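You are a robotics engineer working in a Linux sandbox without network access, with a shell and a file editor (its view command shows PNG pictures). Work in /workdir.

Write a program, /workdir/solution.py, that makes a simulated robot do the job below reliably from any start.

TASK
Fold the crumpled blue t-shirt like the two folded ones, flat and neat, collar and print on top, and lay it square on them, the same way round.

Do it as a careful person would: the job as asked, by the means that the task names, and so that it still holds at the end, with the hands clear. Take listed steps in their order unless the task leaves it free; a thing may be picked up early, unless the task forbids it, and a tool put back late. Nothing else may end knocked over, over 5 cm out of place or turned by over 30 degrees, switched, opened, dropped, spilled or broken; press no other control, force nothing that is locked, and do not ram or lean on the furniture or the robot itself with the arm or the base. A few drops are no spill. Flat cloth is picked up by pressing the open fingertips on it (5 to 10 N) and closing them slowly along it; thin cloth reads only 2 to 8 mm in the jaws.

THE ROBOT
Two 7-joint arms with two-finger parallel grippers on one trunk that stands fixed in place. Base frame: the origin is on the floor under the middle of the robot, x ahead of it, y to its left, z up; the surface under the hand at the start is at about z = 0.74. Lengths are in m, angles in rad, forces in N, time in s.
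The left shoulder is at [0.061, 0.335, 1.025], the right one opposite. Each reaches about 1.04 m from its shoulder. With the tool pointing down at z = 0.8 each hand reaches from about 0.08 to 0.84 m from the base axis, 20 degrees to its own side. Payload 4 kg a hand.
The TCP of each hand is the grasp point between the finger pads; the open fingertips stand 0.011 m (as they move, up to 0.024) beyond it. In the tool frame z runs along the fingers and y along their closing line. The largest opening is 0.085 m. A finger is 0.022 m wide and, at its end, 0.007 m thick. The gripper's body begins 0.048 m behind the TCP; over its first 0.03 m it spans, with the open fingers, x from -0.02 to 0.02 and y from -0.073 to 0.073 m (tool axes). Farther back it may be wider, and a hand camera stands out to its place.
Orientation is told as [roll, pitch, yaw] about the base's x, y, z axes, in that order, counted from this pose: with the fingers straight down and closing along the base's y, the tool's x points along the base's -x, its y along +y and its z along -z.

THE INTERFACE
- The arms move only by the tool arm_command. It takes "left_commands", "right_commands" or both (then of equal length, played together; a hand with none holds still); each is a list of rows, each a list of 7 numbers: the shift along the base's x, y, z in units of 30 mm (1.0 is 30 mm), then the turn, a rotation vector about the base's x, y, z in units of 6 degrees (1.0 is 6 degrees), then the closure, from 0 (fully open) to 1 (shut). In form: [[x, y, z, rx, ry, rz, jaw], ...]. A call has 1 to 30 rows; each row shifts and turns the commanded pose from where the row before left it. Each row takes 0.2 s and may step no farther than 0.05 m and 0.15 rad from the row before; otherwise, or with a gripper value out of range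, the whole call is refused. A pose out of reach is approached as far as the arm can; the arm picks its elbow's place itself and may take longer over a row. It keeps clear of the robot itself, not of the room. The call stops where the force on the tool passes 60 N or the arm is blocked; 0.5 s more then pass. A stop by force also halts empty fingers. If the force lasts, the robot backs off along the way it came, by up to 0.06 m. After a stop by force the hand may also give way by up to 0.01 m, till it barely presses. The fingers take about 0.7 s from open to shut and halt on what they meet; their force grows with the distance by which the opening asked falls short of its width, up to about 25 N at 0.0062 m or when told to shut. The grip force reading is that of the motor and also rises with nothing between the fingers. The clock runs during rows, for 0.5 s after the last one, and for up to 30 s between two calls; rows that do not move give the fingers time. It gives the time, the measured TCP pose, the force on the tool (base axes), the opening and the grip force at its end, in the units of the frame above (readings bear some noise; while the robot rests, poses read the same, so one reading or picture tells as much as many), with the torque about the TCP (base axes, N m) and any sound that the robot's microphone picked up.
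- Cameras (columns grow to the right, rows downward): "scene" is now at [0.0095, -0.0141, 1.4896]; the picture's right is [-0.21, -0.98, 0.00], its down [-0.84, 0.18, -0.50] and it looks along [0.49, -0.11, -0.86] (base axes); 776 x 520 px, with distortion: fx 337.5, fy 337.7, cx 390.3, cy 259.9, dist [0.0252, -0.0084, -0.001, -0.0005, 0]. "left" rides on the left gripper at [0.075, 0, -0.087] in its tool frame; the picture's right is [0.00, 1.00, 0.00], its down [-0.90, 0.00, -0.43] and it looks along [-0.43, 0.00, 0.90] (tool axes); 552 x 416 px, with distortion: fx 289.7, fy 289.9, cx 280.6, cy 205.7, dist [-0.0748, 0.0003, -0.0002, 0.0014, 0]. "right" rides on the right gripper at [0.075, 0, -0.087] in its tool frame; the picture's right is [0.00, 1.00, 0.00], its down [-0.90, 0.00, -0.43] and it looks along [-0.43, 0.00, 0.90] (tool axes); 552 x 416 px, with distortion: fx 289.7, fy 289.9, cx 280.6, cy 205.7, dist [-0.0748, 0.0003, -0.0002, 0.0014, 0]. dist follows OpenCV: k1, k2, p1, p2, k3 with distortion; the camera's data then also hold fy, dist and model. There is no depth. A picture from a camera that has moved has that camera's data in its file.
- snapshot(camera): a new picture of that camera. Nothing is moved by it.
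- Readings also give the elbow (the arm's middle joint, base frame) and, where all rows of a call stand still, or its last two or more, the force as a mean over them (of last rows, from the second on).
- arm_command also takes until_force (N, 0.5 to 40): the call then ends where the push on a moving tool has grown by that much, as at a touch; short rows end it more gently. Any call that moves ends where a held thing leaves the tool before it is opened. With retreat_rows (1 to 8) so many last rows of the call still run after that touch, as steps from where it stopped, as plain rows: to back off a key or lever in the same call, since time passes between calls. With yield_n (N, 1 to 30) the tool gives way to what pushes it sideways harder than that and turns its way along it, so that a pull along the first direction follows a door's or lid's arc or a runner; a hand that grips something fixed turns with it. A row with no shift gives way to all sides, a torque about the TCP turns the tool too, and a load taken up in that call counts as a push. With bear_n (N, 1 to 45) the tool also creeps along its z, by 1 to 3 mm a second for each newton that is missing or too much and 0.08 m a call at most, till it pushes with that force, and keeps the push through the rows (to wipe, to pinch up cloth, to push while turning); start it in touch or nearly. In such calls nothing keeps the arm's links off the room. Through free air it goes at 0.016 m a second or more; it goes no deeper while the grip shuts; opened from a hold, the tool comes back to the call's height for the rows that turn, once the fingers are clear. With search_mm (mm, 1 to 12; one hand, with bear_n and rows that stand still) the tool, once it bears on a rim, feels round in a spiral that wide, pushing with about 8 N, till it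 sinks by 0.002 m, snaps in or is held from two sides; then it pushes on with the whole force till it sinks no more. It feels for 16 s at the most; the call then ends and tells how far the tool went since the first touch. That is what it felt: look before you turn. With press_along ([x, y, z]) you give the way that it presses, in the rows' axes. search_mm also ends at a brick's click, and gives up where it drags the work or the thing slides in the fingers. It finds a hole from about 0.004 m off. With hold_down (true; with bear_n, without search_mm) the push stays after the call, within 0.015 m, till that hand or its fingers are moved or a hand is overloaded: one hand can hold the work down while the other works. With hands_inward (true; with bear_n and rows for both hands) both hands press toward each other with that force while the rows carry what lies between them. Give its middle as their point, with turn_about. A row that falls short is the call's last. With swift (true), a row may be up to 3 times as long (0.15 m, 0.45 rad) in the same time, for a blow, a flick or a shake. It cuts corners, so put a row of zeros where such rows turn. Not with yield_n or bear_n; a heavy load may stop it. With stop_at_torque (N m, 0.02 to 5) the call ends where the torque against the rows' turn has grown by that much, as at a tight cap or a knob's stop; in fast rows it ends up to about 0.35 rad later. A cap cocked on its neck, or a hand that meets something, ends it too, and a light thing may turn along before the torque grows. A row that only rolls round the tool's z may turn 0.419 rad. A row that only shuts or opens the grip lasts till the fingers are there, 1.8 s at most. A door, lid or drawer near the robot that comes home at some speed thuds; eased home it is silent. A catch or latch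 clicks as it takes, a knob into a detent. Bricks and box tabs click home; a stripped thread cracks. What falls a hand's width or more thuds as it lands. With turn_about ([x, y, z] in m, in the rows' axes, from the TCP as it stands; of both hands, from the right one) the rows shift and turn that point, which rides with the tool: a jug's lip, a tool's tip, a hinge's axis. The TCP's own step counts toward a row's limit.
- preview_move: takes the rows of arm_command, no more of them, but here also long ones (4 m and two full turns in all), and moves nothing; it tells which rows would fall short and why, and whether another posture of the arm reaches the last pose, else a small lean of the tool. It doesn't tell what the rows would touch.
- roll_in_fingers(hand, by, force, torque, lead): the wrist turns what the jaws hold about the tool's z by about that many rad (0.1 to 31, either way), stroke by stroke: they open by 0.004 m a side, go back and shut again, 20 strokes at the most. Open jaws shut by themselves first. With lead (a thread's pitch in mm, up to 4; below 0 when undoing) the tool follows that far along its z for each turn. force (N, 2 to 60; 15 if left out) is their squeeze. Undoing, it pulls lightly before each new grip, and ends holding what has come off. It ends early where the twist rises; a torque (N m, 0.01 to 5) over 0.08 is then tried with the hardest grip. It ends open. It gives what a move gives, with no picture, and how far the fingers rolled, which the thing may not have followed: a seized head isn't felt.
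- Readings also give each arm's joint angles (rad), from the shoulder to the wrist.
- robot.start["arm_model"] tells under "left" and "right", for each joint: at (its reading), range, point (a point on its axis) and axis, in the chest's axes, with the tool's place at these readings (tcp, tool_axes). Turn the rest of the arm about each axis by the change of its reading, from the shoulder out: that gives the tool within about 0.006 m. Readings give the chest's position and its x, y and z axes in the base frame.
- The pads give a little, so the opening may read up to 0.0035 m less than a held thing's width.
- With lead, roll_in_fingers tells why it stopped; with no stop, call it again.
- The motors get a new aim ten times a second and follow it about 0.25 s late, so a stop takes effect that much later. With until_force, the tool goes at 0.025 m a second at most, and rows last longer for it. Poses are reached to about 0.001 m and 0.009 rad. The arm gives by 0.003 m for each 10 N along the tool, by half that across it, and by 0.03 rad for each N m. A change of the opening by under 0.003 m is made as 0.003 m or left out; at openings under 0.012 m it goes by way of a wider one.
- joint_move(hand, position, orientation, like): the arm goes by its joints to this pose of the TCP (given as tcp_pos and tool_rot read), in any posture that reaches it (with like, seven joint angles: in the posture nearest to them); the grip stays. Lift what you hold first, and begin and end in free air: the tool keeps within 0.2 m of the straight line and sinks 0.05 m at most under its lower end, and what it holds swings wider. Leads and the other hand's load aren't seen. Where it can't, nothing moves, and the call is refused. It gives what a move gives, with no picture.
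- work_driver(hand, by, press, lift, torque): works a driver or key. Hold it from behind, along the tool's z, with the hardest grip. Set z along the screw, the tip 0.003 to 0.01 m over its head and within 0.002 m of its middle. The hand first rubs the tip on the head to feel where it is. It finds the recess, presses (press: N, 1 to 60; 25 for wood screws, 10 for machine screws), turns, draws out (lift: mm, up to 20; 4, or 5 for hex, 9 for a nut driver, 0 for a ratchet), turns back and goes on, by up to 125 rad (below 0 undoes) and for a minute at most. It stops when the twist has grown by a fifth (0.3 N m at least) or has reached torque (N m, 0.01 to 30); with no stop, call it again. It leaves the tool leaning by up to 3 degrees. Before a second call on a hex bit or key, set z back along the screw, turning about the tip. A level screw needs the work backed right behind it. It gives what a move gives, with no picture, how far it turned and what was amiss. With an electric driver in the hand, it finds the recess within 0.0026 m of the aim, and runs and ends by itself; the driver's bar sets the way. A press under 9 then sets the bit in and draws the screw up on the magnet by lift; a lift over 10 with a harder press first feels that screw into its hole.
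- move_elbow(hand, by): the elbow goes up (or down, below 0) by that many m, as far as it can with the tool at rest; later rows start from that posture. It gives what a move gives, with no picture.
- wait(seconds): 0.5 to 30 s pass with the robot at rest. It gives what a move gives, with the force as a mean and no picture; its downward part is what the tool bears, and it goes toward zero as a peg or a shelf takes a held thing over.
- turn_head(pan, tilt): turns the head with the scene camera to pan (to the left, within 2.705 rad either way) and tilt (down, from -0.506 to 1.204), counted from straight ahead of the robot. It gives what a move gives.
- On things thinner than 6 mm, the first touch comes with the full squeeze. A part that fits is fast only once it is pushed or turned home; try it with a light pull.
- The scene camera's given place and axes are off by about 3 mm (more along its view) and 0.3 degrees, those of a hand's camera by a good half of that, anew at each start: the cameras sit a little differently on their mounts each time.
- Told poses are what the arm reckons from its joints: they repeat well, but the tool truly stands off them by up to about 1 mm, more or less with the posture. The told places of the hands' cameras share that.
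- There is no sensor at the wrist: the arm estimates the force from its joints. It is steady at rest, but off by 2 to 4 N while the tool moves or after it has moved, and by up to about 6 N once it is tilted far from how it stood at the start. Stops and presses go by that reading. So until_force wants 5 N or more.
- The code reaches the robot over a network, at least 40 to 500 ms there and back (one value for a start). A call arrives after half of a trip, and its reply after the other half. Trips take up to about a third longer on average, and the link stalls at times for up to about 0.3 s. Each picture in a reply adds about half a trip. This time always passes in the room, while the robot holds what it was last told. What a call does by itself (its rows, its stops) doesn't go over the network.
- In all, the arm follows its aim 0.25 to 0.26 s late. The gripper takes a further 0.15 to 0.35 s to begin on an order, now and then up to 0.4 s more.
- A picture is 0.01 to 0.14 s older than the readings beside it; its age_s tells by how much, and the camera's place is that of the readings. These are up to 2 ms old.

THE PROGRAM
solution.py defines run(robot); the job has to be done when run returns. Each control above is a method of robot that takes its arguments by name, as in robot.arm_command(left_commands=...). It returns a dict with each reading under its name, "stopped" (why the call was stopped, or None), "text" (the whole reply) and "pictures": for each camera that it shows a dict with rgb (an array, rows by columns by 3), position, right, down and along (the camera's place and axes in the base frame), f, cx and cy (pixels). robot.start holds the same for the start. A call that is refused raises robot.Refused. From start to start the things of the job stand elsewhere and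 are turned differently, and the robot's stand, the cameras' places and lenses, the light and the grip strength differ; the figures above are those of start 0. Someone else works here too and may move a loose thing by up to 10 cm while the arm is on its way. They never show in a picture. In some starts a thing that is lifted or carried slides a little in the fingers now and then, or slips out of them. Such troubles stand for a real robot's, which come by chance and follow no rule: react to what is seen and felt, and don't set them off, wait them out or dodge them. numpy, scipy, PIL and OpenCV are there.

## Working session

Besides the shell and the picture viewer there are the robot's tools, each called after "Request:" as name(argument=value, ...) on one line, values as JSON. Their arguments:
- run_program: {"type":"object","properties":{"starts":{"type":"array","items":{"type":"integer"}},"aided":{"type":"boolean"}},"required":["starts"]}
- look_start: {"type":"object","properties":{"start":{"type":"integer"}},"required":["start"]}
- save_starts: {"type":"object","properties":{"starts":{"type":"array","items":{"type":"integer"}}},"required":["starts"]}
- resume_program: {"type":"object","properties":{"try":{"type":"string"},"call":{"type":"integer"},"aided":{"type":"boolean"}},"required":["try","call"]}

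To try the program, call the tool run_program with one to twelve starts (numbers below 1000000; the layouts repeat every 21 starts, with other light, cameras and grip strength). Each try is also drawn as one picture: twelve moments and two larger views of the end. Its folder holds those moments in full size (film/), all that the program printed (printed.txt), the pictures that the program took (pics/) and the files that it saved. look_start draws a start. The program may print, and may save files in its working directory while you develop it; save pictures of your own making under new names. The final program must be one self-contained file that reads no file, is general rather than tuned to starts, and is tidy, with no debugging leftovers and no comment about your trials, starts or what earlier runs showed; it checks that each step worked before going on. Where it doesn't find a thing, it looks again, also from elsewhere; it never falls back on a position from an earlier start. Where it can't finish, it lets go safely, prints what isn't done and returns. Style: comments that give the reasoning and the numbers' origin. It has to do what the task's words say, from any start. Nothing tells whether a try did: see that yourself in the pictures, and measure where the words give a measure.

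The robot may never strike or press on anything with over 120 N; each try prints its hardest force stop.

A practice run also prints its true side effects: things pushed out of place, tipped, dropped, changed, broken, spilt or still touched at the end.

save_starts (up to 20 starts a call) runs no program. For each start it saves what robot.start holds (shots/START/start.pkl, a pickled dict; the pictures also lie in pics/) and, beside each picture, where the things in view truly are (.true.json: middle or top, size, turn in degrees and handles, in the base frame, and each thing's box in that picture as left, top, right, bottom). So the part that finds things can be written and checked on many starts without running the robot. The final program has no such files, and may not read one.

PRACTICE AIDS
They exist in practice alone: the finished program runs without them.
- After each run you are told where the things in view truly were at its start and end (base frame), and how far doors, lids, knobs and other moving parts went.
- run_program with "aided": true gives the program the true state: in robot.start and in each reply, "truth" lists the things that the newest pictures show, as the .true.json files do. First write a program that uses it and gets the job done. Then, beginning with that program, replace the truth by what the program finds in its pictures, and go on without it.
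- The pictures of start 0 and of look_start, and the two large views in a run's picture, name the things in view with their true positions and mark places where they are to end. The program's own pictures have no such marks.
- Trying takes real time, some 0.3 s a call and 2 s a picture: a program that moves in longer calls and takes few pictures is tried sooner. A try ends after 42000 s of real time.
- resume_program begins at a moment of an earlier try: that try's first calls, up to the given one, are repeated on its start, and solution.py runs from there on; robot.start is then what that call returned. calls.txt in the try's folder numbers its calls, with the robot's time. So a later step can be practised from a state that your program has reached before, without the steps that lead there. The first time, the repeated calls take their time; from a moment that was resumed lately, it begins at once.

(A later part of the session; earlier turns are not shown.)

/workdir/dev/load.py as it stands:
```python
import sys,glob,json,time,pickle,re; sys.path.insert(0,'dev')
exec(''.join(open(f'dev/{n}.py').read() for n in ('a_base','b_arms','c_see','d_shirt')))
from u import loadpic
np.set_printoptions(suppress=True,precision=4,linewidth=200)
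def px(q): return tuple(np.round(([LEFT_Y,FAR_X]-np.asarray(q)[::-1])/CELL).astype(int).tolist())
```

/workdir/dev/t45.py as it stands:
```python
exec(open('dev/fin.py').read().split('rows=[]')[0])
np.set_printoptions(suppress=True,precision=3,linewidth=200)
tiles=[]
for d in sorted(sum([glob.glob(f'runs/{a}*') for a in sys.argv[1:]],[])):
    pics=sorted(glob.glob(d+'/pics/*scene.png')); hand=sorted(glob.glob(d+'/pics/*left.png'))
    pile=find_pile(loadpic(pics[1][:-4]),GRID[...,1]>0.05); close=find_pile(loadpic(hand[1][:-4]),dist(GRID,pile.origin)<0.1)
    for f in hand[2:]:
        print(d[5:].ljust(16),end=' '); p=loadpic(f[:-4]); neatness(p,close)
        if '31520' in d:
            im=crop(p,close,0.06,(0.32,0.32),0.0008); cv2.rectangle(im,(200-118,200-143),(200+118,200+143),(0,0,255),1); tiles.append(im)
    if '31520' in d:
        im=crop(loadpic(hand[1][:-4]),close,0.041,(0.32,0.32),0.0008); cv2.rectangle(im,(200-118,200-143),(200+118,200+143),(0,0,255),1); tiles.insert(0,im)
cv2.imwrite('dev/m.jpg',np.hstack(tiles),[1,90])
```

View /workdir/dev/m.jpg

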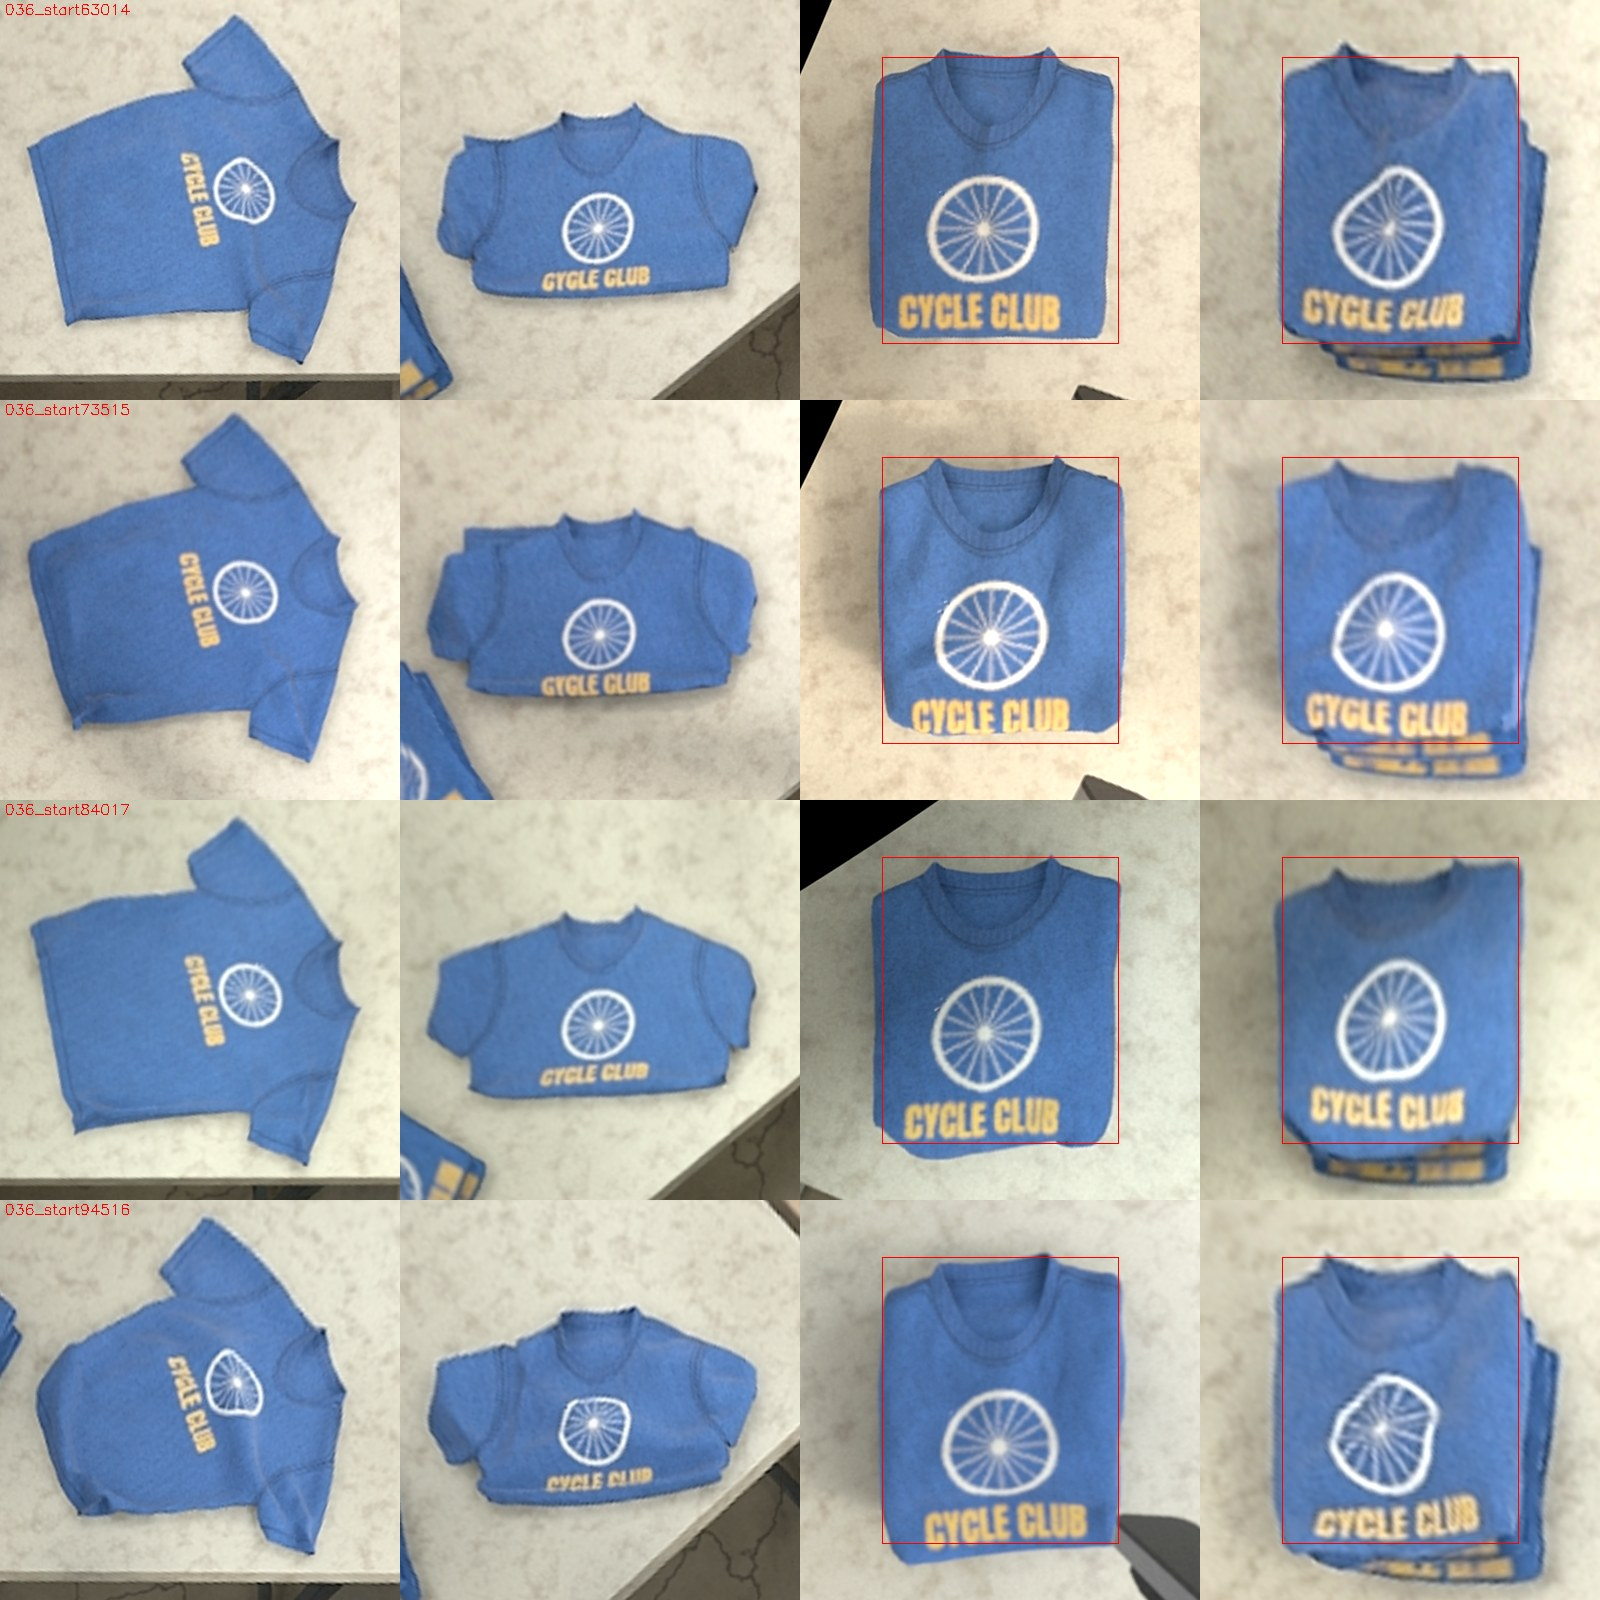

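Request:
run_program(starts=[105000,115505,126004,136512])

```text
start 105000: the program ran to its end; ended at 170 s after 62 calls; force stops 0; side effects: none; picture: runs/037_start105000/film.png
truly, at the start (base frame, m): blue t-shirt middle [0.405, -0.12, 0.765], its own corners (two of the hem, then the upper outer ends) [[0.338, -0.109, 0.742], [0.399, -0.144, 0.767], [0.397, -0.037, 0.741], [0.37, -0.192, 0.741]], the middle of its top edge [0.487, -0.061, 0.741], 21% lying open; folded blue t-shirt middle [0.44, 0.208, 0.771], turned -90.0 degrees; folded blue t-shirt middle [0.439, 0.199, 0.75], turned -92.0 degrees
truly, at the end (base frame, m): blue t-shirt middle [0.438, 0.207, 0.793], its own corners (two of the hem, then the upper outer ends) [[0.516, 0.225, 0.783], [0.493, 0.135, 0.789], [0.47, 0.215, 0.796], [0.447, 0.184, 0.782]], the middle of its top edge [0.567, 0.203, 0.781], 31% lying open; folded blue t-shirt middle [0.44, 0.208, 0.771], turned -90.0 degrees; folded blue t-shirt middle [0.439, 0.199, 0.75], turned -92.0 degrees
The shirt is on the pile, with 11 mm to spare.

start 115505: the program ran to its end; ended at 389 s after 142 calls; force stops 0; side effects: none; picture: runs/037_start115505/film.png
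truly, at the start (base frame, m): blue t-shirt middle [0.681, -0.101, 0.765], its own corners (two of the hem, then the upper outer ends) [[0.62, -0.13, 0.742], [0.69, -0.124, 0.767], [0.628, -0.037, 0.741], [0.693, -0.18, 0.741]], the middle of its top edge [0.716, -0.006, 0.741], 20% lying open; folded blue t-shirt middle [0.685, 0.242, 0.771], turned -82.0 degrees; folded blue t-shirt middle [0.687, 0.239, 0.75], turned -84.0 degrees
truly, at the end (base frame, m): blue t-shirt middle [0.688, 0.241, 0.793], its own corners (two of the hem, then the upper outer ends) [[0.776, 0.277, 0.783], [0.768, 0.194, 0.795], [0.712, 0.269, 0.792], [0.727, 0.216, 0.783]], the middle of its top edge [0.809, 0.251, 0.78], 30% lying open; folded blue t-shirt middle [0.685, 0.242, 0.771], turned -82.0 degrees; folded blue t-shirt middle [0.687, 0.239, 0.75], turned -84.0 degrees
The shirt is on the pile, with 13 mm to spare.

start 126004: the program ran to its end; ended at 174 s after 64 calls; force stops 0; side effects: none; picture: runs/037_start126004/film.png
truly, at the start (base frame, m): blue t-shirt middle [0.563, -0.118, 0.765], its own corners (two of the hem, then the upper outer ends) [[0.497, -0.128, 0.742], [0.565, -0.143, 0.767], [0.53, -0.041, 0.741], [0.552, -0.197, 0.741]], the middle of its top edge [0.624, -0.037, 0.741], 21% lying open; folded blue t-shirt middle [0.715, 0.195, 0.771], turned -109.0 degrees; folded blue t-shirt middle [0.71, 0.19, 0.75], turned -112.0 degrees
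truly, at the end (base frame, m): blue t-shirt middle [0.699, 0.181, 0.792], its own corners (two of the hem, then the upper outer ends) [[0.776, 0.147, 0.783], [0.774, 0.105, 0.783], [0.732, 0.19, 0.791], [0.7, 0.133, 0.783]], the middle of its top edge [0.819, 0.148, 0.786], 30% lying open; folded blue t-shirt middle [0.715, 0.195, 0.771], turned -109.0 degrees; folded blue t-shirt middle [0.71, 0.19, 0.75], turned -112.0 degrees
The shirt is on the pile, with 10 mm to spare.

start 136512: the program ran to its end; ended at 184 s after 63 calls; force stops 0; side effects: none; picture: runs/037_start136512/film.png
truly, at the start (base frame, m): blue t-shirt middle [0.504, -0.079, 0.765], its own corners (two of the hem, then the upper outer ends) [[0.439, -0.094, 0.742], [0.508, -0.104, 0.767], [0.466, -0.005, 0.741], [0.499, -0.159, 0.741]], the middle of its top edge [0.559, 0.006, 0.741], 21% lying open; folded blue t-shirt middle [0.491, 0.255, 0.771], turned -87.0 degrees; folded blue t-shirt middle [0.492, 0.248, 0.75], turned -89.0 degrees
truly, at the end (base frame, m): blue t-shirt middle [0.484, 0.257, 0.793], its own corners (two of the hem, then the upper outer ends) [[0.558, 0.274, 0.783], [0.545, 0.215, 0.793], [0.525, 0.285, 0.791], [0.51, 0.234, 0.782]], the middle of its top edge [0.606, 0.266, 0.783], 30% lying open; folded blue t-shirt middle [0.491, 0.255, 0.771], turned -87.0 degrees; folded blue t-shirt middle [0.492, 0.248, 0.75], turned -89.0 degrees
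The shirt is on the pile, with 10 mm to spare.
```

```bash
cd /workdir && python3 dev/fin.py 037; cat runs/037_start115505/printed.txt; python3 dev/t45.py 037 2>&1 | tail -20
```

```text
The shirt is on the pile, with 13 mm to spare.
037_start105000  packet u -0.113 0.125 v -0.103 0.099 wheel [ 0.018 -0.002] margins [11 43 17 23 24 11 15 17 16 13 20 13]
037_start115505  packet u -0.111 0.121 v -0.099 0.096 wheel [0.007 0.007] margins [19 32 28 18 22 13 18 21 20 13 24 14]
037_start126004  packet u -0.125 0.109 v -0.117 0.083 wheel [-0.005 -0.004] margins [15 20 40 21 14 10 20 23  3 13 13 13]
037_start136512  packet u -0.117 0.118 v -0.097 0.1 wheel [0.011 0.002] margins [17 36 24 23 22 10 22 18 22 14 20 14]
Traceback (most recent call last):
  File "/workdir/dev/t45.py", line 13, in <module>
    cv2.imwrite('dev/m.jpg',np.hstack(tiles),[1,90])
                            ~~~~~~~~~^^^^^^^
ValueError: need at least one array to concatenate
```

View /workdir/dev/m.jpg

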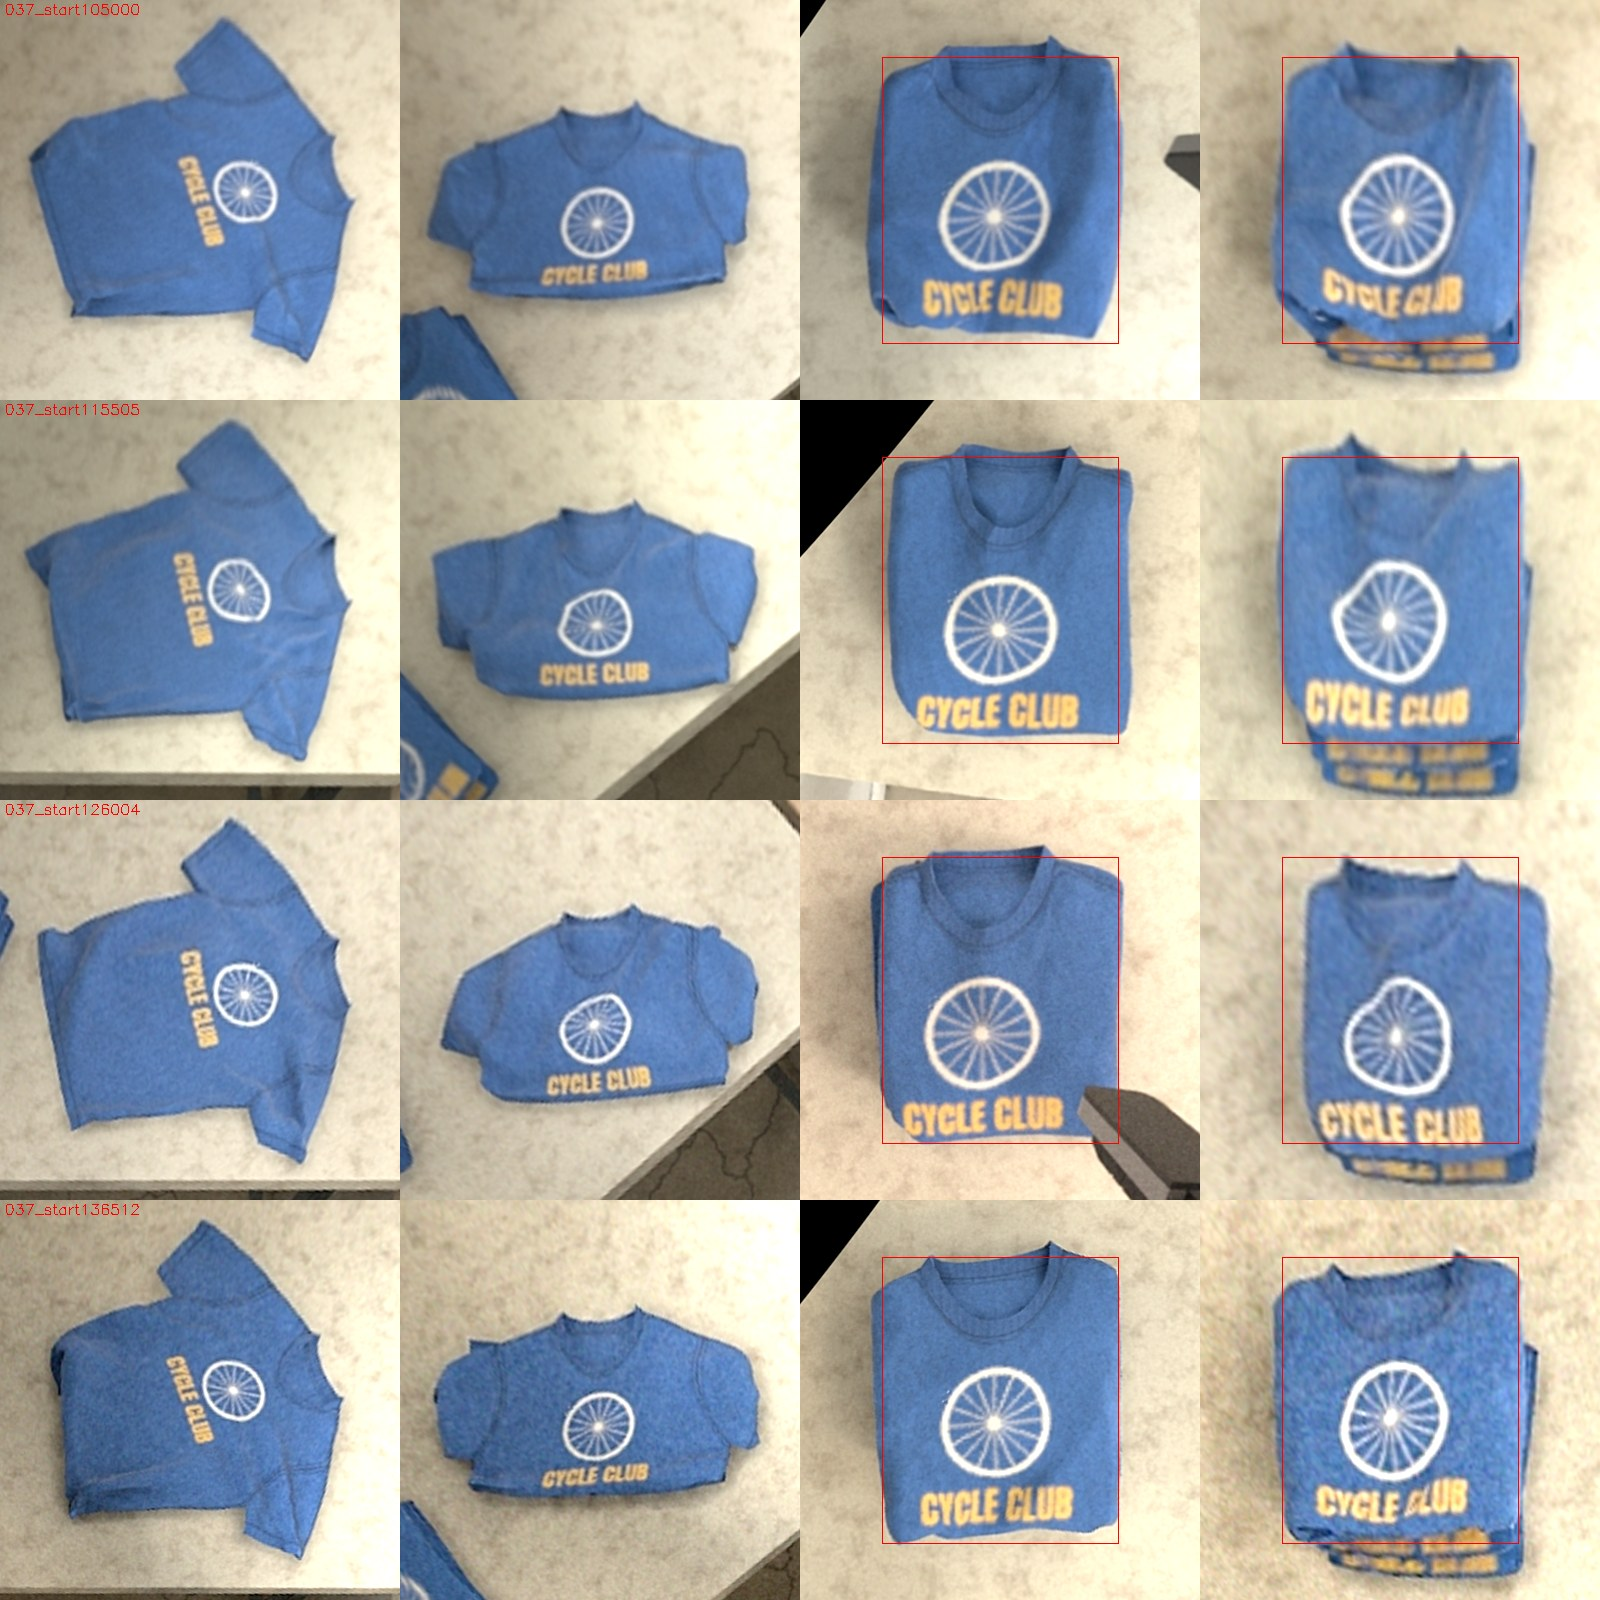

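```bash
cd /workdir && cat dev/t45.py; cat dev/fin.py; grep -n "def neatness" -A75 solution.py
```

```text
exec(open('dev/fin.py').read().split('rows=[]')[0])
np.set_printoptions(suppress=True,precision=3,linewidth=200)
tiles=[]
for d in sorted(sum([glob.glob(f'runs/{a}*') for a in sys.argv[1:]],[])):
    pics=sorted(glob.glob(d+'/pics/*scene.png')); hand=sorted(glob.glob(d+'/pics/*left.png'))
    pile=find_pile(loadpic(pics[1][:-4]),GRID[...,1]>0.05); close=find_pile(loadpic(hand[1][:-4]),dist(GRID,pile.origin)<0.1)
    for f in hand[2:]:
        print(d[5:].ljust(16),end=' '); p=loadpic(f[:-4]); neatness(p,close)
        if '31520' in d:
            im=crop(p,close,0.06,(0.32,0.32),0.0008); cv2.rectangle(im,(200-118,200-143),(200+118,200+143),(0,0,255),1); tiles.append(im)
    if '31520' in d:
        im=crop(loadpic(hand[1][:-4]),close,0.041,(0.32,0.32),0.0008); cv2.rectangle(im,(200-118,200-143),(200+118,200+143),(0,0,255),1); tiles.insert(0,im)
cv2.imwrite('dev/m.jpg',np.hstack(tiles),[1,90])
"""For each run folder: open shirt, strip, and the end on the pile (hand camera, scene camera), with the truth in the pile's frame."""
exec(open('dev/load.py').read())
import ast,io,contextlib
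def crop(p,frame,h,size,res,bright=True):
    n=(np.array(size)/res).astype(int); U,V=np.meshgrid((n[0]/2-np.arange(n[0]))*res,(n[1]/2-np.arange(n[1]))*res,indexing='ij')
    P=frame.world(np.stack([U,V],-1)); c,r=project(p,np.dstack([P,np.full(U.shape,TABLE+h)]))
    im=cv2.remap(p['rgb'],c.astype('f4'),r.astype('f4'),cv2.INTER_CUBIC)[:,:,::-1]
    g=max(np.percentile(im[...,0],80),1); return np.clip((im/g)**0.8*200,0,255).astype('u1').copy()
rows=[]
for d in sorted(sum([glob.glob(f'runs/{a}*') for a in sys.argv[1:]],[])):
    txt=open(d+'/printed.txt').read(); pics=sorted(glob.glob(d+'/pics/*scene.png'))
    pile=find_pile(loadpic(pics[1][:-4]),GRID[...,1]>0.05)
    T=re.findall(r"T pile (\[.*?\]) (\S+)",txt); ims=[]
    if T:
        c,yaw=max([(ast.literal_eval(a),float(b)) for a,b in T[-2:]],key=lambda t:t[0][2]); true=Frame(c[:2],np.radians(yaw+90))
        m=re.findall(r"T (\[\[.*?\]\]) (\[.*?\]) (\S+) (\S+) box (.*)",txt)[-1]
        box=true.local(np.array(ast.literal_eval(m[4]))[:,:2]); own=np.array(ast.literal_eval(m[0]))
        print(d[5:],'seen pile',true.local(pile.origin).round(3),'top',m[3],'neck',true.local(np.array(ast.literal_eval(m[1]))[:2]).round(3),'box',box.round(3).tolist(),'own',np.c_[true.local(own[:,:2]),own[:,2]-0.782].round(3).tolist())
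        pile=true
    flat=strip=None
    for f in pics[2:]:
        p=loadpic(f[:-4]); v=View(p,0.005); ps=pieces(v.cloth&(GRID[...,1]<0.1)&(GRID[...,1]>-0.53),0.03)
        if not ps: continue
        o=Outline(ps[0]); ext=np.ptp(o.points,axis=0)
        if o.area>0.112: flat=(p,o)
        with contextlib.redirect_stdout(io.StringIO()): h=find_half(v,Outline(pieces(v.cloth&~region(pile.world(rectangle(np.array([0.27,0.25]))))&(GRID[...,1]>-0.53),0.001)[0]),60)
        if h: strip=(p,h)
    ims.append(crop(flat[0],Frame(flat[1].centre,0),0.005,(0.56,0.56),0.0014) if flat else np.zeros((400,400,3),'u1'))
    ims.append(crop(strip[0],Frame(Frame(strip[1][0],heading(strip[1][1]-strip[1][0])).world((0.1,0.1)),heading(strip[1][1]-strip[1][0])),0.005,(0.5,0.5),0.00125) if strip else np.zeros((400,400,3),'u1'))
    hand=sorted(glob.glob(d+'/pics/*left.png'))[-1]
    for f in (hand,pics[-1]):
        im=crop(loadpic(f[:-4]),pile,0.06,(0.32,0.32),0.0008)
        cv2.rectangle(im,(200-118,200-143),(200+118,200+143),(0,0,255),1); ims.append(im)
    row=np.hstack([cv2.resize(i,(i.shape[1]*400//i.shape[0],400)) for i in ims]); cv2.putText(row,d[5:],(4,14),0,0.5,(0,0,255)); rows.append(row)
W=max(r.shape[1] for r in rows); cv2.imwrite('dev/m.jpg',np.vstack([np.pad(r,((0,0),(0,W-r.shape[1]),(0,0))) for r in rows]),[1,88])
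579:def neatness(picture, pile):
580-    """By how much the shirt on the pile keeps within the task's measures, seen from straight above.
581-
582-    These are 0.025 m for its size and its edges, and 0.015 m for what sticks out; the collar stands
583-    0.01 m out of the shoulder line by the shirt's own cut. An edge that falls short blends with
584-    the pile under it, so the wheel too has to be within 0.025 m of where the pile has it. Toward
585-    the collar, whose overhang can be seen, it has 0.01 m more; beyond that the collar may be curled.
586-    """
587-    view = View(picture, PILE_HEIGHT + 0.02)
588-    near = dist(GRID, pile.origin) < 0.25
589-    parts, wheel = pieces(view.cloth & near, 0.02), find_wheel(view, near)
590-    if not parts or wheel is None:
591-        return -np.inf
592-    cloth, (u, v) = pile.local(GRID[parts[0]]), pile.local(wheel) + [WHEEL_BELOW_MIDDLE, 0]
593-    margins = [0.025 - np.abs(np.ptp(cloth, axis=0) - FOLDED).max(), 0.025 + u, 0.035 - u, 0.025 - abs(v)]
594-    for axis, sign in itertools.product((0, 1), (-1, 1)):
595-        edge = np.median([reach(cloth, axis, sign, at) for at in np.linspace(-0.07, 0.07, 8)])
596-        farthest = np.max(sign * cloth[:, axis])
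597-        allowed = 0.025 if (axis, sign) == (0, 1) else 0.015
598-        margins += [0.025 - abs(farthest - FOLDED[axis] / 2), allowed - (farthest - edge)]
599-    return min(margins)
600-
601-
602-# ---------------------------------------------------------------- the job
603-
604-# Parked, the hands hide neither shirt nor pile, and every joint is near the middle of its range.
605-PARK = {"left": np.array([0.66, 0.12, 1.04]), "right": np.array([0.66, -0.40, 1.02])}
606-PARK_STANCE = [0.35, 0, 0]
607-PARK_JOINTS = {"left": [0.4, 0.55, 0, 1.15, 0.15, 1.15, -0.45], "right": [-0.15, 0.45, 0, 1.35, -0.05, 1.0, 0.15]}
608-# Pan and tilt: the first shows the whole table, the others look left, right and further out.
609-HEAD_POSES = ((-0.2, 0.85), (0.15, 1.05), (-0.5, 1.05), (-0.1, 0.6))
610-# The table, measured in top views: its depth to the back wall, its right edge, the middle of its free part.
611-TABLE_DEPTH, RIGHT_EDGE, MIDDLE_Y = 0.70, -0.48, -0.21
612-PINCH_GAP = 0.04        # this much cloth is gathered into a pinch
613-INSET = 0.015           # from a corner to the middle of its pinch, so that both fingers stand on cloth
614-# Where the folded shirt bulges, from the pile's middle: along its left bend, its crease and its right bend.
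615-# The bend across the crease is the stiffest, so that corner comes again at the end.
616-BULGES = [(0.03, 0.075), (-0.04, 0.07), (-0.09, 0.07), (-0.07, 0.045), (-0.09, 0.015), (-0.085, -0.06),
617-          (0.04, -0.06), (-0.01, 0.03), (-0.08, 0.06)]
618-ROUNDS, STACKINGS = 40, 4       # the job takes five rounds and one stacking if nothing goes wrong
619-
620-
621-class Setback(Exception):
622-    """A step did not come out as it should."""
623-
624-
625-class GiveUp(Exception):
626-    """The job cannot be finished."""
627-
628-
629-class Job:
630-    def __init__(self, robot):
631-        self.robot, self.arms = robot, Arms(robot)
632-        self.pile = self.front = self.far = self.head = self.picture = self.view = None
633-        self.bias = np.zeros(3)                 # what has to be added to the scene camera's place
634-        self.tried = collections.Counter()      # steps since the shirt was last opened up
635-        self.fresh_starts = self.misses = self.stackings = 0
636-        self.stacked = False                    # the shirt was brought over the pile and not seen elsewhere since
637-
638-    # ------------------------------------------------------------ looking
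639-
640-    def snapshot(self, head=HEAD_POSES[0]):
641-        if head != self.head:
642-            self.robot.turn_head(pan=head[0], tilt=head[1])
643-        picture = self.robot.snapshot(camera="scene")["pictures"]["scene"]
644-        self.head, self.picture = head, dict(picture, position=picture["position"] + self.bias)
645-        return self.picture
646-
647-    def search(self, find, fresh=True):
648-        """What find makes of a picture. If that is None, it is tried with the head turned elsewhere."""
649-        found = None if fresh else find(self.picture)
650-        for head in HEAD_POSES:
651-            if found is None:
652-                found = find(self.snapshot(head))
653-        return found
654-
```

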